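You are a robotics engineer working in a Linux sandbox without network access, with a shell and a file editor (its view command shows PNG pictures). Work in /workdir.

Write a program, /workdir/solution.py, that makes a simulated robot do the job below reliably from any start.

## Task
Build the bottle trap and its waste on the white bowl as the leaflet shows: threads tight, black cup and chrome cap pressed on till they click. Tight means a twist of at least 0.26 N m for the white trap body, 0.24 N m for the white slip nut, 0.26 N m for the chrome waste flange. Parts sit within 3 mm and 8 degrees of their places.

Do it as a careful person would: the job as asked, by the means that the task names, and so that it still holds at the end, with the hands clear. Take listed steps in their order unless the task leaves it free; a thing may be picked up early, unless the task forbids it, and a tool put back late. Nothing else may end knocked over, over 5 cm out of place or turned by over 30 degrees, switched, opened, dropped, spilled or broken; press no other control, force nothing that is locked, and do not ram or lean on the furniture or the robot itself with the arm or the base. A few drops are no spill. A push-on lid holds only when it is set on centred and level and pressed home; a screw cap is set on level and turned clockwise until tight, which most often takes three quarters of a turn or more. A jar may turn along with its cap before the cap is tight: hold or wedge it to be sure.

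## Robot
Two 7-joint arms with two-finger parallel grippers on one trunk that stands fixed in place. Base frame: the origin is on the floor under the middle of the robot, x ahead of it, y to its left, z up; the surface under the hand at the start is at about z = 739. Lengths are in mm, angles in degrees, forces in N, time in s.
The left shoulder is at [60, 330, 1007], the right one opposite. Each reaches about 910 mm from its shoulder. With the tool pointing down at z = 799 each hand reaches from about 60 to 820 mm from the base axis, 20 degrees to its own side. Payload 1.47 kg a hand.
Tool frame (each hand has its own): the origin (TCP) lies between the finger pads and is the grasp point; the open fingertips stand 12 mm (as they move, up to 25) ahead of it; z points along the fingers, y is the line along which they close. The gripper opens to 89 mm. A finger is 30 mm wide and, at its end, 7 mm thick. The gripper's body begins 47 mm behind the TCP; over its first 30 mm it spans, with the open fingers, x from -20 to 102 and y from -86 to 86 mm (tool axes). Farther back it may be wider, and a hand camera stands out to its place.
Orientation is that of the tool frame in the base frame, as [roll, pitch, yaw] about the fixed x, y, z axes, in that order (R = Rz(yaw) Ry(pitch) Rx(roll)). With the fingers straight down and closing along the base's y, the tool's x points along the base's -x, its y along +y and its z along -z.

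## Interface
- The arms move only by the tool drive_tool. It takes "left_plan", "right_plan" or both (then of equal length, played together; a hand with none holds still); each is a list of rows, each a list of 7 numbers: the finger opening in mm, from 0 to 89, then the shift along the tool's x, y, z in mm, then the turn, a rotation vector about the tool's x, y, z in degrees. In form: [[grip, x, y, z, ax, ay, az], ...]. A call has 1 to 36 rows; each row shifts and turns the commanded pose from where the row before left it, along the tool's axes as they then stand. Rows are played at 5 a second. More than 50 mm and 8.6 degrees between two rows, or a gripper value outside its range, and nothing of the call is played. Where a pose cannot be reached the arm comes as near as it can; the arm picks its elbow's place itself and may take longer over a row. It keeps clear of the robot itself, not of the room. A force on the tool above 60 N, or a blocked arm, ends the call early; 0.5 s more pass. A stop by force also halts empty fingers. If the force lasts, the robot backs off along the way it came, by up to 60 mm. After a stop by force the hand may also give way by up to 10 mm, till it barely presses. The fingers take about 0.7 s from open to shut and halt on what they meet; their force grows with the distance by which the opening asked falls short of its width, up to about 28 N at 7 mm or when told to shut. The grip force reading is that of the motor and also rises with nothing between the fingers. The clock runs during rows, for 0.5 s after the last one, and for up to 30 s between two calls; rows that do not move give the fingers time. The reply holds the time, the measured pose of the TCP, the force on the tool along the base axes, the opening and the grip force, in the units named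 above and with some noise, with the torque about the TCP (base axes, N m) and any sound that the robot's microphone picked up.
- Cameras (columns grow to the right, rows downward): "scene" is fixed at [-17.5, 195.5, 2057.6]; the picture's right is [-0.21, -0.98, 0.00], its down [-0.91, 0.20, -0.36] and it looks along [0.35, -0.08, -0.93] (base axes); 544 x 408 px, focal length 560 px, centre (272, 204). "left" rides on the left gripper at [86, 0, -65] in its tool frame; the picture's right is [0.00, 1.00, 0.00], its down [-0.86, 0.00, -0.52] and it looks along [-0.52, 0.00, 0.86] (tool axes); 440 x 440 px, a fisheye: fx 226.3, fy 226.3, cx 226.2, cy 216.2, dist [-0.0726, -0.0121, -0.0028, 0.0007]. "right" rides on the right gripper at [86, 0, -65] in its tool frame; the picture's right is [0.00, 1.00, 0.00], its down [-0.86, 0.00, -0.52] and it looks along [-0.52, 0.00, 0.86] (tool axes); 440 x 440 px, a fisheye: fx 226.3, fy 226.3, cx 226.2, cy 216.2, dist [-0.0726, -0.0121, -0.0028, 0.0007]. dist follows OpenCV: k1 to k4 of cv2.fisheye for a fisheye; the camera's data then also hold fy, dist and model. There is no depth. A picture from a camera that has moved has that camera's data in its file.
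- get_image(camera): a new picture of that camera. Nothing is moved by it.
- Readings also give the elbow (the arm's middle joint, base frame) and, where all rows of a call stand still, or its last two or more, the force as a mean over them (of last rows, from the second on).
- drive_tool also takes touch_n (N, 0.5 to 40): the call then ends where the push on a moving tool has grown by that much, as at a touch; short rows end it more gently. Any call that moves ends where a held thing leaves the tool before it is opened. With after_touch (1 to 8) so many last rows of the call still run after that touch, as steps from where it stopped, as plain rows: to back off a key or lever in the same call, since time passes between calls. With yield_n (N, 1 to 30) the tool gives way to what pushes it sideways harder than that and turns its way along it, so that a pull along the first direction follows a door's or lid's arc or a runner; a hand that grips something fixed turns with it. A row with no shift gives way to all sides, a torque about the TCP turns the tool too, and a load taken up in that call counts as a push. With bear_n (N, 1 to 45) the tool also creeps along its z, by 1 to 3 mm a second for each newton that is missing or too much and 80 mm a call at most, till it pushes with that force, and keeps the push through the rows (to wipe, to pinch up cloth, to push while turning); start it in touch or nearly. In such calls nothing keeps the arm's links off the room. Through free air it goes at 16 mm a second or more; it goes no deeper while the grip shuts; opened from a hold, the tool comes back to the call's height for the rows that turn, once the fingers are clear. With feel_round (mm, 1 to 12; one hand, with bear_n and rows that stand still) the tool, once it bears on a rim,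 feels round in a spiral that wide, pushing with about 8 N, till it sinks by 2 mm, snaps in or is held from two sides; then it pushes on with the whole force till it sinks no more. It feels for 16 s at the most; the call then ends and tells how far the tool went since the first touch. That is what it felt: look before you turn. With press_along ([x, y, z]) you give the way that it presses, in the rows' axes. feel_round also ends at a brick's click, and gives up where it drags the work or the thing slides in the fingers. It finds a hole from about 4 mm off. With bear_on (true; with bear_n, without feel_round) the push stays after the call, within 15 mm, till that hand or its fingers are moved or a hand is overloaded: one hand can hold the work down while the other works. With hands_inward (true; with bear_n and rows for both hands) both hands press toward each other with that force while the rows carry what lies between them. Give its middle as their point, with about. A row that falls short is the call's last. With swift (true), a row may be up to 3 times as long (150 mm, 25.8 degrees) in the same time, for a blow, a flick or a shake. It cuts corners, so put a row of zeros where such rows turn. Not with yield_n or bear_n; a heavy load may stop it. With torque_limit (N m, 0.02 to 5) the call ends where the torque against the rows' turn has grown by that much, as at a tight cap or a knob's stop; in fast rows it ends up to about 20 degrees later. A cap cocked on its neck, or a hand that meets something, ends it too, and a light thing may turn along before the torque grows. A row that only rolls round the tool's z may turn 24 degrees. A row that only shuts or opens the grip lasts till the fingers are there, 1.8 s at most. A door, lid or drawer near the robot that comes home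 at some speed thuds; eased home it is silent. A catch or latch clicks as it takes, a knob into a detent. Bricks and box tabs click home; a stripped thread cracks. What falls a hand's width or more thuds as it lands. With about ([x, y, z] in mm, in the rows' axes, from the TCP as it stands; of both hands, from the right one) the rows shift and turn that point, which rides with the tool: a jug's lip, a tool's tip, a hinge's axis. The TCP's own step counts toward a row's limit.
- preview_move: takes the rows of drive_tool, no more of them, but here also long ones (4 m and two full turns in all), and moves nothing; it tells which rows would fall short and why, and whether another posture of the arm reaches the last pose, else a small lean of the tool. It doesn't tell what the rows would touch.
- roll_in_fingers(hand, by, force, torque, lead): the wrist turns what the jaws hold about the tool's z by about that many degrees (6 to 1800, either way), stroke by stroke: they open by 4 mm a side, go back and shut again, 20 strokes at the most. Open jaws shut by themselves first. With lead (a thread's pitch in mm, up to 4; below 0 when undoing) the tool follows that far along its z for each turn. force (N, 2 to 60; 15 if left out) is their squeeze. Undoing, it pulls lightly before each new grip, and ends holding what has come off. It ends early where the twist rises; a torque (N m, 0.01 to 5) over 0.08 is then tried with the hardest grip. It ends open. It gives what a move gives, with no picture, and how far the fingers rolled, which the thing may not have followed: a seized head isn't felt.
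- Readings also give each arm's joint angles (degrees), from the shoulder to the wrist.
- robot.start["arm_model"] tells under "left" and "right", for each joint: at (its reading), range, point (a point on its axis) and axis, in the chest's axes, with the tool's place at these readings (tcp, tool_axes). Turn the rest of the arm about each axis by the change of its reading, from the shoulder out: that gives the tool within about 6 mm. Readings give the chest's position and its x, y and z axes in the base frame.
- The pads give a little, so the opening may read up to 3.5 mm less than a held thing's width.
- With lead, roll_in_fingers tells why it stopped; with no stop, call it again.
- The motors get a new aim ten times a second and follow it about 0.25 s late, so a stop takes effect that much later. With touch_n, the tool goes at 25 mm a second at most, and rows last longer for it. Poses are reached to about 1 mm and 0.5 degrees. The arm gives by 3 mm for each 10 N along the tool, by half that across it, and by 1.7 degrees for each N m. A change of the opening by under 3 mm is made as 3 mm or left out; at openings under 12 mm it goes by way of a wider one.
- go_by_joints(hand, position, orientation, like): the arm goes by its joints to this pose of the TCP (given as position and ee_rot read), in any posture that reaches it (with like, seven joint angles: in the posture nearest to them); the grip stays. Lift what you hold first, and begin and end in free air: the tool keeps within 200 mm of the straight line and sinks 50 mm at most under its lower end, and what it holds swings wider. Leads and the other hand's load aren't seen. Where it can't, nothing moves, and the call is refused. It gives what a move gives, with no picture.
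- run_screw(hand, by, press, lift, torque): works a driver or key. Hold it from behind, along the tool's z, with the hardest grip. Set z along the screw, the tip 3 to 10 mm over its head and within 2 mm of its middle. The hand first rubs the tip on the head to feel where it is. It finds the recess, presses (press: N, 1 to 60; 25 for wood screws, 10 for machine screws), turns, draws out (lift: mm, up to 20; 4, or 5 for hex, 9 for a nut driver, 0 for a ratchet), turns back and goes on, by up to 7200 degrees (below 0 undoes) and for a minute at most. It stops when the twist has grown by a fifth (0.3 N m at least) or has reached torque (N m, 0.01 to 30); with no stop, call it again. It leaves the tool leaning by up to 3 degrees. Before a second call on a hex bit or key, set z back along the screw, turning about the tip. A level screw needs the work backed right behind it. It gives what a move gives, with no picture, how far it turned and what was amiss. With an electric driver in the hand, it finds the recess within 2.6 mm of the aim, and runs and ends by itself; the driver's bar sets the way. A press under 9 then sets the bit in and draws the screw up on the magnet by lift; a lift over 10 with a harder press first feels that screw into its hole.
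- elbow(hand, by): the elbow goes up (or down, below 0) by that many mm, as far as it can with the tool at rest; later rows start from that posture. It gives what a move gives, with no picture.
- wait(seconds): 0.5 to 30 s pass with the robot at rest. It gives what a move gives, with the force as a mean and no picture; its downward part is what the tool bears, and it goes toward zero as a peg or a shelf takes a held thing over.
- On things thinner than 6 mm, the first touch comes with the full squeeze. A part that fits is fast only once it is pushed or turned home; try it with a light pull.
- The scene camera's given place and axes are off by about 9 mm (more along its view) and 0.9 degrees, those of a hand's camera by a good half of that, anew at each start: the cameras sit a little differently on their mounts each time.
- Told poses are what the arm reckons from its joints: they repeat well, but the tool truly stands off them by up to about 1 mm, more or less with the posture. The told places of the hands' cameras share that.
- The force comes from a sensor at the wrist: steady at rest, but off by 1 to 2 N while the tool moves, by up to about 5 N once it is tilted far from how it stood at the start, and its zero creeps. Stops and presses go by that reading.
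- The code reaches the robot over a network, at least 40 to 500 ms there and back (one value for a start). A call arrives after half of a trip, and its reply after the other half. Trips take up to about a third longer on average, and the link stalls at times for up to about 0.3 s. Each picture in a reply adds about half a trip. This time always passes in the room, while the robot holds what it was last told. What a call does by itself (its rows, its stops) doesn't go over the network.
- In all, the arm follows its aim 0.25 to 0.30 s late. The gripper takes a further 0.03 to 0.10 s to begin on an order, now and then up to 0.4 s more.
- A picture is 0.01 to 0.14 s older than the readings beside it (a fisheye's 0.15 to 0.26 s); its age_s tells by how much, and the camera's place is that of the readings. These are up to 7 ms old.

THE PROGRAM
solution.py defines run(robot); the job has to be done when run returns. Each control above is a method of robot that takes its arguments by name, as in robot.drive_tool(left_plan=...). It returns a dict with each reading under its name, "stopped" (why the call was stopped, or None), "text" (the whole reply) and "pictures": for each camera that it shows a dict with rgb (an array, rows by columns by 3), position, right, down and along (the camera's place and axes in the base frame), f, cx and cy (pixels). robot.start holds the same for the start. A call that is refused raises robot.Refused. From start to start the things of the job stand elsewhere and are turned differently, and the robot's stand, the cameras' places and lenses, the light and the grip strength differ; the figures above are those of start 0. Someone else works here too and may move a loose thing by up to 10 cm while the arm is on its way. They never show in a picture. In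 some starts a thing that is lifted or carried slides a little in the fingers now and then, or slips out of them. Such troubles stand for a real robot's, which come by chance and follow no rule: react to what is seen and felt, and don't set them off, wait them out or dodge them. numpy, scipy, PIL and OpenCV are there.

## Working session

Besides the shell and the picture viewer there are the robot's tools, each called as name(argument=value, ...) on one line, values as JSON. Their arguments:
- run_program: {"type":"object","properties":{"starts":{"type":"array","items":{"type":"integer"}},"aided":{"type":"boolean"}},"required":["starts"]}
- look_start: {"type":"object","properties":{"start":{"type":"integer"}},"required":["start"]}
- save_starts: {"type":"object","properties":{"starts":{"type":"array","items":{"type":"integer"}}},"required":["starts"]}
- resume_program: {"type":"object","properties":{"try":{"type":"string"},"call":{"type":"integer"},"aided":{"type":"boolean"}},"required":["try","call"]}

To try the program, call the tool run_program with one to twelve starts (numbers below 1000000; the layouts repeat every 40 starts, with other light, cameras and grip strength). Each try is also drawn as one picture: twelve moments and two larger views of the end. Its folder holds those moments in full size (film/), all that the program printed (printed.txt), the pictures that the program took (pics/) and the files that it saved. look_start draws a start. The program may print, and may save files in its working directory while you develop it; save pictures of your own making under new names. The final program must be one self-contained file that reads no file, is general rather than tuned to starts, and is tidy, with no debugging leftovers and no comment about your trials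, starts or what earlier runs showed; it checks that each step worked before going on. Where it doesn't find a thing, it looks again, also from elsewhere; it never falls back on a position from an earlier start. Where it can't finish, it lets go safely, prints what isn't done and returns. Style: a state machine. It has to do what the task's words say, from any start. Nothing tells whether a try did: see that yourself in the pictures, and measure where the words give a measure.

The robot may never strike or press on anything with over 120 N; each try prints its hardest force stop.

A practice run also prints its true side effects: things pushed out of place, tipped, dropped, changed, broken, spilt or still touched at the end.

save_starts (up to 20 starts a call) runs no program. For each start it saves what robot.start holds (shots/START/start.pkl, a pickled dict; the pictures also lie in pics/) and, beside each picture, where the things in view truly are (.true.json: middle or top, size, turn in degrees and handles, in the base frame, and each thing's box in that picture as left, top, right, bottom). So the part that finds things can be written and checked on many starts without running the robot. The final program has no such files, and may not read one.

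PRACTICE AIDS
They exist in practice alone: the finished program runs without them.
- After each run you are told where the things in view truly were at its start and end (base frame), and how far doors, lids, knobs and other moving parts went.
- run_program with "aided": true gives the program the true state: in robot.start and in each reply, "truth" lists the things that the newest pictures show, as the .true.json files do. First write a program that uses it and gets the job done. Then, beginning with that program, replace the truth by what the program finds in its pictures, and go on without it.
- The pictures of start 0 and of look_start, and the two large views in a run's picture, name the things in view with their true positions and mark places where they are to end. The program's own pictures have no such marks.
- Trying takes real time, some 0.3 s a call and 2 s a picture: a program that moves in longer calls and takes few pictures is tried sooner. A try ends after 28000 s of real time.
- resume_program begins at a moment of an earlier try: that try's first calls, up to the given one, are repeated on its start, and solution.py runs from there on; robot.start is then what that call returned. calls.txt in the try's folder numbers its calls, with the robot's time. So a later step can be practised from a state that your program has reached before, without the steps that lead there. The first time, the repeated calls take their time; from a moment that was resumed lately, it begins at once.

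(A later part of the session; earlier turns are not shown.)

View /workdir/start0/pics/000_scene.png

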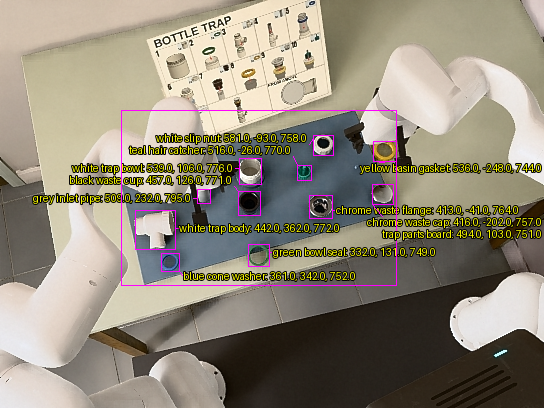

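View /workdir/dev/leaf0.png

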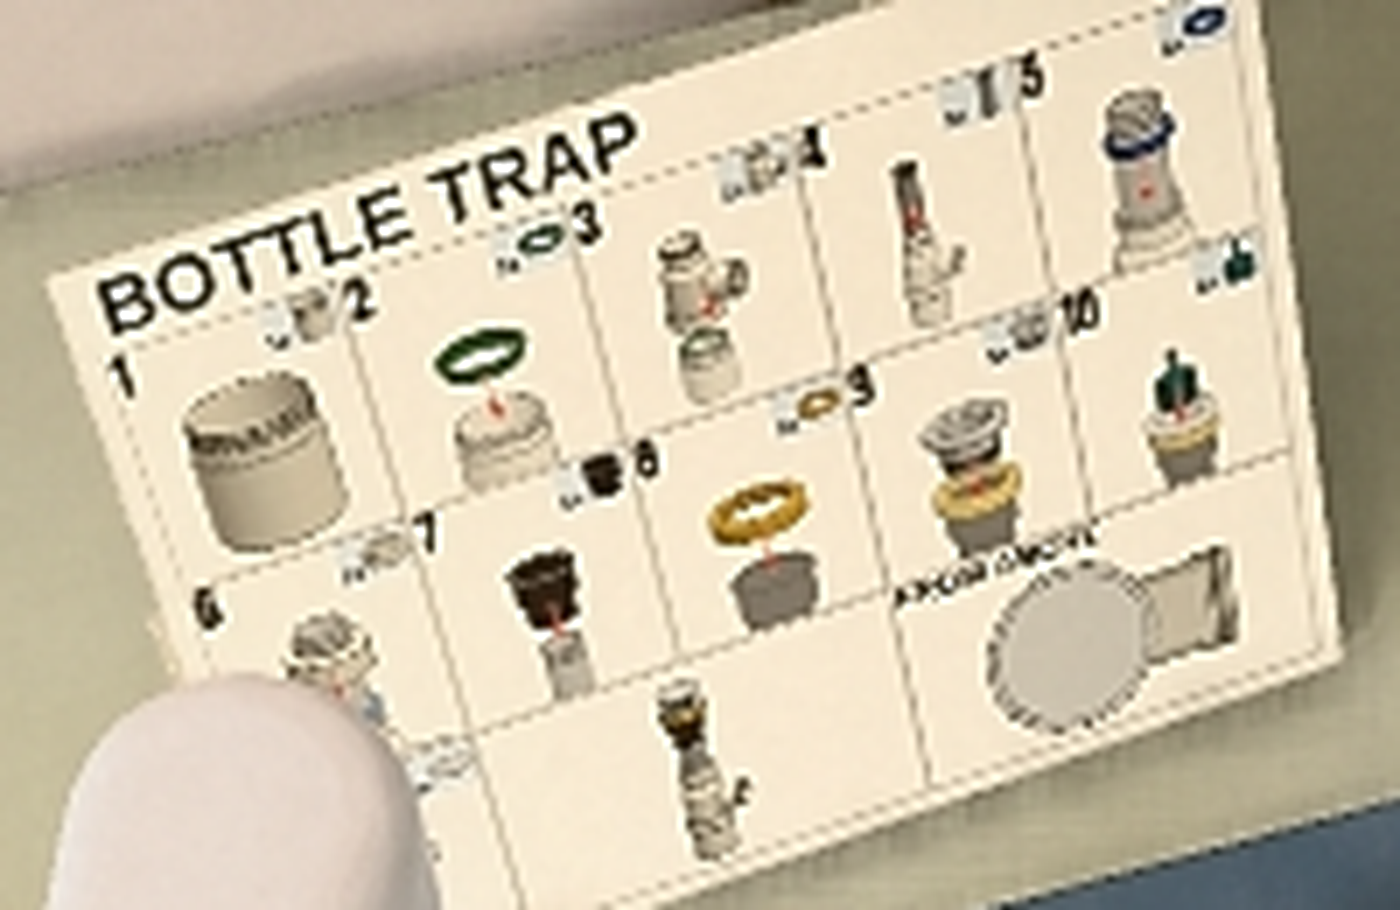

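```bash
cd /workdir && cut -c1-190 runs/019_start164/log.txt | head -150
```

```text
calib right [-1.22  0.53  1.04 -0.56  0.69 -0.39 -0.1   1.35  1.96] 0.8476864084943067
calib left [ 1.88 -6.31  7.55 -0.06 -0.25 -0.   -0.28  0.11  0.17] 0.8632437500907872
locate green bowl seal [614.06  59.61 751.02] 0.81
33 in tip=1.9 [613.7  59.1 777.2] yaw -26.2 F [-0.1 -0.1 -0.2] T [ 0.02 -0.02  0.  ] gap 0.0 19.5
34 spread [613.9  59.7 778.2] yaw -26.2 F [-0.2 -0.2  0.4] T [ 0.02 -0.04  0.01] gap 18.4 0.1
  # 39 drive_tool ['stopped in row 6 (left hand): the force on the tool changed by as much as was asked; the commanded pose now li']
38 seat z=52.5 [531.6 -13.1 830.9] yaw -36.0 F [-0.3  0.   0.1] T [ 0.   -0.04  0.01] gap 18.4 0.1
39  push 20 z=49.0 [530.9 -12.3 827.4] yaw -36.0 F [ 1.6 -1.1 11.7] T [-0.02 -0.04  0.01] gap 18.4 0.1
40  z=49.3 [531.3 -13.3 827.7] yaw -36.0 F [0.3 0.3 0.6] T [-0.03  0.01  0.01] gap 18.4 0.0
  # 45 drive_tool ['stopped in row 10 (left hand): the force on the tool changed by as much as was asked; the commanded pose now l']
44 tips z=59.6 [531.7 -12.6 834.6] yaw -36.0 F [-0.3  0.1  0.7] T [ 0.01 -0.02  0.01] gap 38.0 0.1
45  push 30 z=59.1 [531.9 -12.7 834.1] yaw -36.0 F [-0.8 -0.2 26. ] T [0. 0. 0.] gap 38.8 4.8
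46  push 45 z=58.6 [532.1 -12.6 833.6] yaw -36.0 F [-1.8  0.6 38.9] T [ 0.07  0.05 -0.01] gap 40.4 8.7
  # 48 drive_tool ['stopped in row 7 (left hand): the held thing left the tool; the commanded pose is now the measured one']
47  z=59.7 [531.6 -12.5 834.7] yaw -35.9 F [-0.3  0.2  2.6] T [0.03 0.01 0.  ] gap 37.2 0.4
locate white trap body [562.9  266.9  782.06] 0.83
60 grasp [501.1 201.2 784.7] yaw 46.9 F [-0.5 -0.6  0.4] T [ 0.02 -0.03  0.01] gap 41.2 27.3
inhand white trap body [62.03  0.23 65.54] -> [61.89  0.56 65.78] [0.47 0.42 0.1 ] 0.86
  # 67 drive_tool ['stopped in row 7 (left hand): the force on the tool changed by as much as was asked; the commanded pose now li']
66  z=58.7 [520.7 -15.6 899.5] yaw -169.9 F [-0.5 -0.5  0.7] T [0.07 0.04 0.07] gap 41.2 27.6
   true white trap body [532.0, 1.0, 845.0] 90.0 0 [803.0, 887.0]
   true white trap bowl [532.0, -13.0, 779.0] -89.0 0 [751.0, 807.0]
PRETURN 218.0
   true white trap body [540.0, -23.0, 845.0] -52.0 0 [803.0, 887.0]
   true white trap bowl [532.0, -13.0, 779.0] 129.0 0 [751.0, 807.0]
81 turned 288 [531.2 -13.5 888.3] yaw -174.0 F [ 0.7  0.5 16.3] T [0.07 0.03 0.03] gap 41.6 27.5
   true white trap body [544.0, -9.0, 843.0] 20.0 0 [801.0, 885.0]
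   true white trap bowl [532.0, -13.0, 779.0] 122.0 0 [751.0, 807.0]
88 turned 288 [530.9 -12.8 886.6] yaw -173.7 F [ 0.1 -0.1 15.5] T [ 0.08 -0.01  0.03] gap 42.0 27.8
   true white trap body [531.0, 1.0, 841.0] 92.0 0 [799.0, 883.0]
   true white trap bowl [532.0, -13.0, 779.0] 115.0 0 [751.0, 807.0]
95 turned 288 [531.9 -13.4 884.7] yaw -173.8 F [ 0.6 -0.3 15.1] T [-0.01 -0.1   0.03] gap 42.0 27.5
   true white trap body [519.0, -9.0, 839.0] 164.0 0 [797.0, 881.0]
   true white trap bowl [532.0, -13.0, 779.0] 109.0 0 [751.0, 807.0]
102 turned 184 [530.8 -12.7 883. ] yaw -69.8 F [ 0.5  0.5 16. ] T [0.09 0.03 0.04] gap 41.6 27.7
   true white trap body [544.0, -18.0, 838.0] -20.0 0 [795.0, 880.0]
   true white trap bowl [532.0, -13.0, 779.0] 104.0 0 [751.0, 807.0]
109 CURVE deep z=65.2 [531.9 -12.7 838.9] yaw -38.1 F [-0.1 -0.1  0. ] T [ 0.02 -0.01  0.  ] gap 66.0 0.0
113 CURVE white trap body [532.  -12.9 832.9] yaw -38.2 F [ 0.3  0.5 41.1] T [0.03 0.   0.02] gap 53.2 27.6
CURVE 0.00(233,104) -0.01 0.01(227,103) 0.01 0.01(221,103) 0.04 0.01(216,102) 0.03 0.04(210,102) 0.01 0.00(205,101) 0.01 -0.05(199,101) 0.02 0.00(194,100) 0.02 0.01(189,99) -0.01 0.01(183,99
158 CURVE end [531.8 -13.3 832.1] yaw -127.6 F [ 1.3 -0.4 39.4] T [ 0.   -0.06  0.04] gap 53.2 27.8
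   true white trap body [532.0, 1.0, 837.0] 90.0 0 [795.0, 879.0]
   true white trap bowl [532.0, -12.0, 779.0] -59.0 0 [751.0, 807.0]
locate grey inlet pipe [ 547.39 -108.62  752.85] 0.83
177 grasp [ 547.6 -108.1  851.9] yaw 24.6 F [-0.1 -0.2 -0.3] T [ 0.02 -0.01 -0.01] gap 32.0 27.9
inhand grey inlet pipe [-0.23  0.56 99.05] -> [-0.21  0.74 98.97] [-0.2  -0.31 -0.  ] 0.84
  # 184 drive_tool ['stopped in row 7 (right hand): the force on the tool changed by as much as was asked; the commanded pose now l']
183 seat z=124.7 [532.3 -11.5 976.6] yaw 34.0 F [-0.2 -0.3  0.1] T [-0.01  0.    0.  ] gap 32.0 27.6
184  push 10 z=123.5 [531.2 -12.  975.4] yaw 33.9 F [ 0.6 -0.3  6.7] T [-0.06 -0.07  0.  ] gap 32.0 28.1
185  z=123.5 [531.6 -11.8 975.4] yaw 34.0 F [ 0.2 -0.1  0.1] T [ 0.03  0.02 -0.01] gap 32.0 28.0
  # 191 drive_tool ['stopped in row 9 (right hand): the force on the tool changed by as much as was asked; the commanded pose now l']
190 tips z=218.5 [531.8 -11.5 996.1] yaw 33.9 F [-0.2 -0.8  0.5] T [ 0.11 -0.02 -0.02] gap 15.9 0.0
191  push 20 z=215.5 [530.9 -12.1 993.1] yaw 34.0 F [ 0.7  0.  13.5] T [ 0.01 -0.11  0.  ] gap 15.9 0.6
192  push 30 z=205.6 [530.3 -12.3 983.2] yaw 34.0 F [ 1.6  0.6 13.1] T [ 0.05 -0.2  -0.01] gap 15.9 0.1
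193  push 40 z=193.3 [530.2 -12.9 970.9] yaw 33.9 F [ 1.6  0.2 18.6] T [ 0.21 -0.18 -0.01] gap 16.4 1.2
194  push 50 z=190.3 [531.3 -11.3 967.9] yaw 34.0 F [-1.3 -0.9 40.2] T [ 0.04  0.01 -0.02] gap 30.4 10.5
195  push 50 z=192.6 [531.3 -11.4 970.2] yaw 34.0 F [-2.7 -1.8 46.5] T [-0.09  0.11 -0.02] gap 15.6 7.1
  # 197 drive_tool ['stopped in row 8 (right hand): the held thing left the tool; the commanded pose is now the measured one']
196  z=192.9 [531.5 -11.9 970.5] yaw 34.0 F [-0.3 -0.2  1.4] T [ 0.05 -0.04 -0.01] gap 15.9 0.0
seetop grey inlet pipe [ 0.82 -0.23 97.46] [ -0.27   0.21 192.45] 0.72
   true grey inlet pipe [532.0, -12.0, 897.0] -60.0 0 [849.0, 944.0]
=====
locate blue cone washer [371.34 266.12 751.14] 0.83
inhand blue cone washer [-16.15   0.03  25.67] -> [-17.06   0.1   24.89] [-0.01  0.28 -0.01] 0.93
   true blue cone washer [531.0, -11.0, 952.0] -81.0 0 [947.0, 956.0]
  # 219 drive_tool ['stopped in row 9 (left hand): the force on the tool changed by as much as was asked; the commanded pose now li']
218 washer z=191.6 [526.6  -7.9 972.3] yaw -36.1 F [-0.1  0.   1.3] T [ 0.    0.   -0.02] gap 19.6 0.0
   true blue cone washer [532.0, -11.0, 947.0] -81.0 0 [942.0, 952.0]
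   true blue cone washer [532.0, -13.0, 881.0] -84.0 0 [876.0, 885.0]
  # 225 drive_tool ['stopped in row 17 (left hand): the force on the tool changed by as much as was asked; the commanded pose now l']
224 slide z=134.5 [531.  -11.3 909.8] yaw -36.1 F [-0.4 -0.2  0.6] T [ 0.04 -0.03 -0.01] gap 34.0 0.0
225  push 12 z=134.2 [531.2 -11.1 909.5] yaw -36.1 F [-0.9  0.3 10.6] T [0.01 0.01 0.  ] gap 34.4 0.9
226  z=134.5 [530.9 -10.9 909.8] yaw -36.1 F [ 0.  -0.3  1. ] T [ 0.04 -0.05  0.  ] gap 34.0 0.1
   true blue cone washer [532.0, -12.0, 881.0] -84.0 0 [876.0, 885.0]
locate white slip nut [348.58 -41.13 752.4 ] 0.88
239 grasp [347.9 -41.4 782.6] yaw 45.0 F [ 0.1 -0.3 -0.1] T [ 0.03  0.02 -0.01] gap 49.6 27.7
inhand white slip nut [ 0.72  0.29 30.19] -> [ 0.69 -0.1  29.94] [ 0.21 -0.49  0.  ] 0.87
244 over z=169.6 [530.9 -11.6 952.5] yaw 34.1 F [-0.2 -0.2 -0.2] T [ 0.03 -0.02 -0.01] gap 49.6 27.8
  # 246 drive_tool ['stopped in row 14 (right hand): the force on the tool changed by as much as was asked; the commanded pose now ']
245 down z=125.7 [530.8 -11.6 908.6] yaw 34.1 F [ 0.3 -0.4  0.1] T [0.08 0.01 0.  ] gap 49.6 28.0
   true white slip nut [532.0, -12.0, 887.0] -116.0 0 [877.0, 897.0]
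   true blue cone washer [531.0, -12.0, 881.0] -85.0 0 [876.0, 885.0]
   true white trap body [532.0, 2.0, 837.0] 91.0 0 [795.0, 879.0]
[ 11.2  12.2   1.3 122.7  60.3  51.8  61. ]
251 at outlet [530.7  46.1 845.7] yaw 90.9 F [0.3 1.  0.2] T [-0.08  0.01 -0.05] gap 54.8 0.0
252 hold [530.4  45.8 845.6] yaw 90.9 F [0.3 1.  0.2] T [-0.08  0.02 -0.06] gap 34.4 28.0
255 turned 288 [531.  -12.5 906.8] yaw -114.0 F [-0.2 -0.8  5.7] T [ 0.02 -0.1   0.04] gap 50.0 27.8
   true white slip nut [532.0, -12.0, 885.0] -43.0 0 [875.0, 895.0]
   true white trap bowl [531.0, -13.0, 779.0] -58.0 0 [751.0, 807.0]
262 turned 288 [531.1 -12.8 905.5] yaw -114.0 F [ 0.7 -0.1  4.8] T [ 0.04 -0.09  0.04] gap 49.6 28.3
   true white slip nut [532.0, -12.0, 883.0] 29.0 0 [873.0, 893.0]
   true white trap bowl [531.0, -12.0, 779.0] -58.0 0 [751.0, 807.0]
269 turned 288 [531.2 -12.4 903.6] yaw -113.9 F [-0.8 -0.5  5.9] T [ 0.01 -0.17  0.03] gap 49.2 27.8
   true white slip nut [532.0, -12.0, 881.0] 101.0 0 [871.0, 891.0]
   true white trap bowl [531.0, -13.0, 779.0] -58.0 0 [751.0, 807.0]
276 turned 176 [531.7 -11.8 903. ] yaw -1.8 F [1.8 0.8 4.2] T [ 0.16 -0.05  0.03] gap 49.6 27.6
   true white slip nut [531.0, -13.0, 880.0] -75.0 0 [870.0, 890.0]
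   true white trap bowl [531.0, -13.0, 779.0] -58.0 0 [751.0, 807.0]
282 CURVE white slip nut [530.7 -11.8 903.2] yaw 174.3 F [-0.1  0.7  3.5] T [-0.04  0.03 -0.02] gap 50.0 28.6
CURVE 0.04(192,91) 0.05 0.04(186,91) 0.05 0.04(179,91) 0.04 0.04(173,91) 0.05 0.05(168,91) 0.05 0.05(161,91) 0.04 0.06(156,91) 0.04 0.04(149,91) 0.04 0.05(144,91) 0.06 0.05(137,91) 0.05 0.06
323 CURVE end [530.7 -11.1 902.8] yaw 94.3 F [0.5 1.3 2.9] T [ 0.07 -0.23  0.53] gap 50.0 28.0
seetop grey inlet pipe [ 0.47 -3.13 97.31] [ -0.04   0.64 192.23] 0.62
locate black waste cup [ 568.38 -321.49  751.88] 0.72
343 grasp [ 568.3 -321.3  804. ] yaw 1.1 F [-0.4 -0.6  0.1] T [ 0.08 -0.05 -0.01] gap 51.1 27.7
inhand black waste cup [ 0.08  0.01 52.12] -> [-0.12 -0.02 51.86] [ 0.01 -0.1   0.  ] 0.75
  # 349 drive_tool ['stopped in row 13 (right hand): the force on the tool changed by as much as was asked; the commanded pose now ']
348 seat z=175.5 [532.  -10.9 980.3] yaw 34.1 F [-0.2 -0.5  0.7] T [ 0.01 -0.04 -0.01] gap 51.1 27.6
  # 354 drive_tool ['stopped in row 9 (right hand): the force on the tool changed by as much as was asked; the commanded pose now l']
353 tips z=222.5 [532.2 -11.2 999.3] yaw 34.1 F [-0.3 -0.4  0.5] T [ 0.03 -0.04  0.  ] gap 38.0 0.1
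  # 355 drive_tool ['heard: snap']
354  push 30 z=220.9 [531.3 -10.6 997.7] yaw 34.2 F [-1.  -1.  24.3] T [ 0.11  0.11 -0.02] gap 36.0 6.5
355  push 50 z=220.7 [531.4 -10.5 997.5] yaw 34.2 F [-2.8 -2.1 44. ] T [-0.01  0.14 -0.02] gap 36.4 7.9
356  z=221.0 [531.7 -11.6 997.8] yaw 34.1 F [-0.5 -1.   1.8] T [ 0.04 -0.1  -0.01] gap 38.4 0.3
seetop black waste cup [  0.2    0.12 173.9 ] [  0.2    0.12 219.9 ] 0.76
   true black waste cup [532.0, -12.0, 949.0] 94.0 0 [926.0, 972.0]
locate yellow basin gasket [ 373.42 -124.73  751.82] 0.84
369 in tip=3.4 [ 373.4 -124.6  779.5] yaw 33.2 F [-0.3 -0.4 -0.1] T [ 0.07 -0.05 -0.01] gap 0.0 22.7
370 spread [ 373.8 -124.6  780.4] yaw 33.2 F [ 0.2 -0.4  0.9] T [0.08 0.   0.  ] gap 18.4 0.0
  # 375 drive_tool ['stopped in row 7 (right hand): the force on the tool changed by as much as was asked; the commanded pose now l']
374 seat z=217.8 [532.9 -10.7 999.3] yaw 34.1 F [-0.2 -0.4 -0.4] T [ 0.05 -0.01 -0.01] gap 18.4 0.0
375  push 15 z=216.0 [531.6 -11.5 997.5] yaw 34.1 F [ 0.1 -0.9  9.2] T [ 0.07 -0.03  0.  ] gap 18.4 0.0
376  z=216.2 [531.9 -11.4 997.7] yaw 34.1 F [-0.2 -0.3  0.1] T [ 0.03 -0.04  0.  ] gap 18.4 0.0
  # 381 drive_tool ['stopped in row 10 (right hand): the force on the tool changed by as much as was asked; the commanded pose now ']
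380 tips z=228.0 [ 531.7  -12.8 1004.4] yaw 34.1 F [-0.5 -0.6  0.6] T [ 0.06 -0.08 -0.01] gap 42.0 0.7
381  push 20 z=227.5 [ 530.9  -12.4 1003.9] yaw 34.0 F [-0.1  0.  14.8] T [ 0.03 -0.03  0.03] gap 39.6 0.1
  # 383 drive_tool ['stopped in row 3 (right hand): the held thing left the tool; the commanded pose is now the measured one']
382  z=228.0 [ 530.9  -12.4 1004.4] yaw 34.0 F [-0.2 -0.6  1.7] T [0.06 0.   0.  ] gap 40.4 0.0
locate chrome waste flange [ 464.25 -308.9   752.25] 0.73
392 grasp [ 464.4 -308.8  798.4] yaw 3.1 F [-0.1 -0.6 -0.1] T [ 0.07 -0.01 -0.01] gap 57.6 27.4
inhand chrome waste flange [-0.23  0.17 46.15] -> [ 1.13  0.47 44.88] [ 0.32  0.73 -0.  ] 0.79
  # 398 drive_tool ['stopped in row 14 (right hand): the force on the tool changed by as much as was asked; the commanded pose now ']
397 seat z=209.1 [ 531.5  -11.2 1006.9] yaw 33.9 F [-0.1 -0.6  0.1] T [ 0.09 -0.01  0.  ] gap 57.6 27.5
   true chrome waste flange [531.0, -12.0, 975.0] -129.0 0 [959.0, 991.0]
   true yellow basin gasket [531.0, -12.0, 974.0] 146.0 0 [968.0, 979.0]
   true black waste cup [531.0, -12.0, 949.0] 93.0 0 [926.0, 972.0]
DUMP s_flange0_164 400
[  2.3  11.7   0.4 127.5  87.7  75.9  41.9]
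403 at cup [530.7  -0.6 949.3] yaw 94.9 F [ 0.2  1.3 -0.3] T [-0.07 -0.01 -0.05] gap 70.0 0.1
404 hold [530.6  -0.4 949.3] yaw 95.0 F [ 0.3  1.3 -0.2] T [-0.06 -0.01 -0.08] gap 47.6 27.7
   true chrome waste flange [532.0, -12.0, 975.0] -129.0 0 [959.0, 991.0]
   true black waste cup [532.0, -12.0, 949.0] 94.0 0 [926.0, 972.0]
407 turned 288 [ 531.   -12.1 1005.2] yaw -114.0 F [ 0.3 -0.5  4.9] T [-0.08 -0.22  0.02] gap 56.8 27.3
   true chrome waste flange [531.0, -13.0, 974.0] -57.0 0 [958.0, 990.0]
   true white trap bowl [531.0, -12.0, 779.0] -58.0 0 [751.0, 807.0]
414 turned 288 [ 531.5  -11.5 1003.9] yaw -114.0 F [-0.6 -0.7  4.8] T [ 0.06 -0.16  0.03] gap 57.6 27.6
   true chrome waste flange [532.0, -12.0, 972.0] 15.0 0 [956.0, 988.0]
   true white trap bowl [531.0, -12.0, 779.0] -58.0 0 [751.0, 807.0]
421 turned 288 [ 531.5  -11.7 1002.4] yaw -114.0 F [-0.9 -1.4  4.9] T [ 0.02 -0.17  0.02] gap 58.0 27.9
   true chrome waste flange [532.0, -12.0, 971.0] 87.0 0 [954.0, 987.0]
   true white trap bowl [531.0, -12.0, 779.0] -58.0 0 [751.0, 807.0]
```

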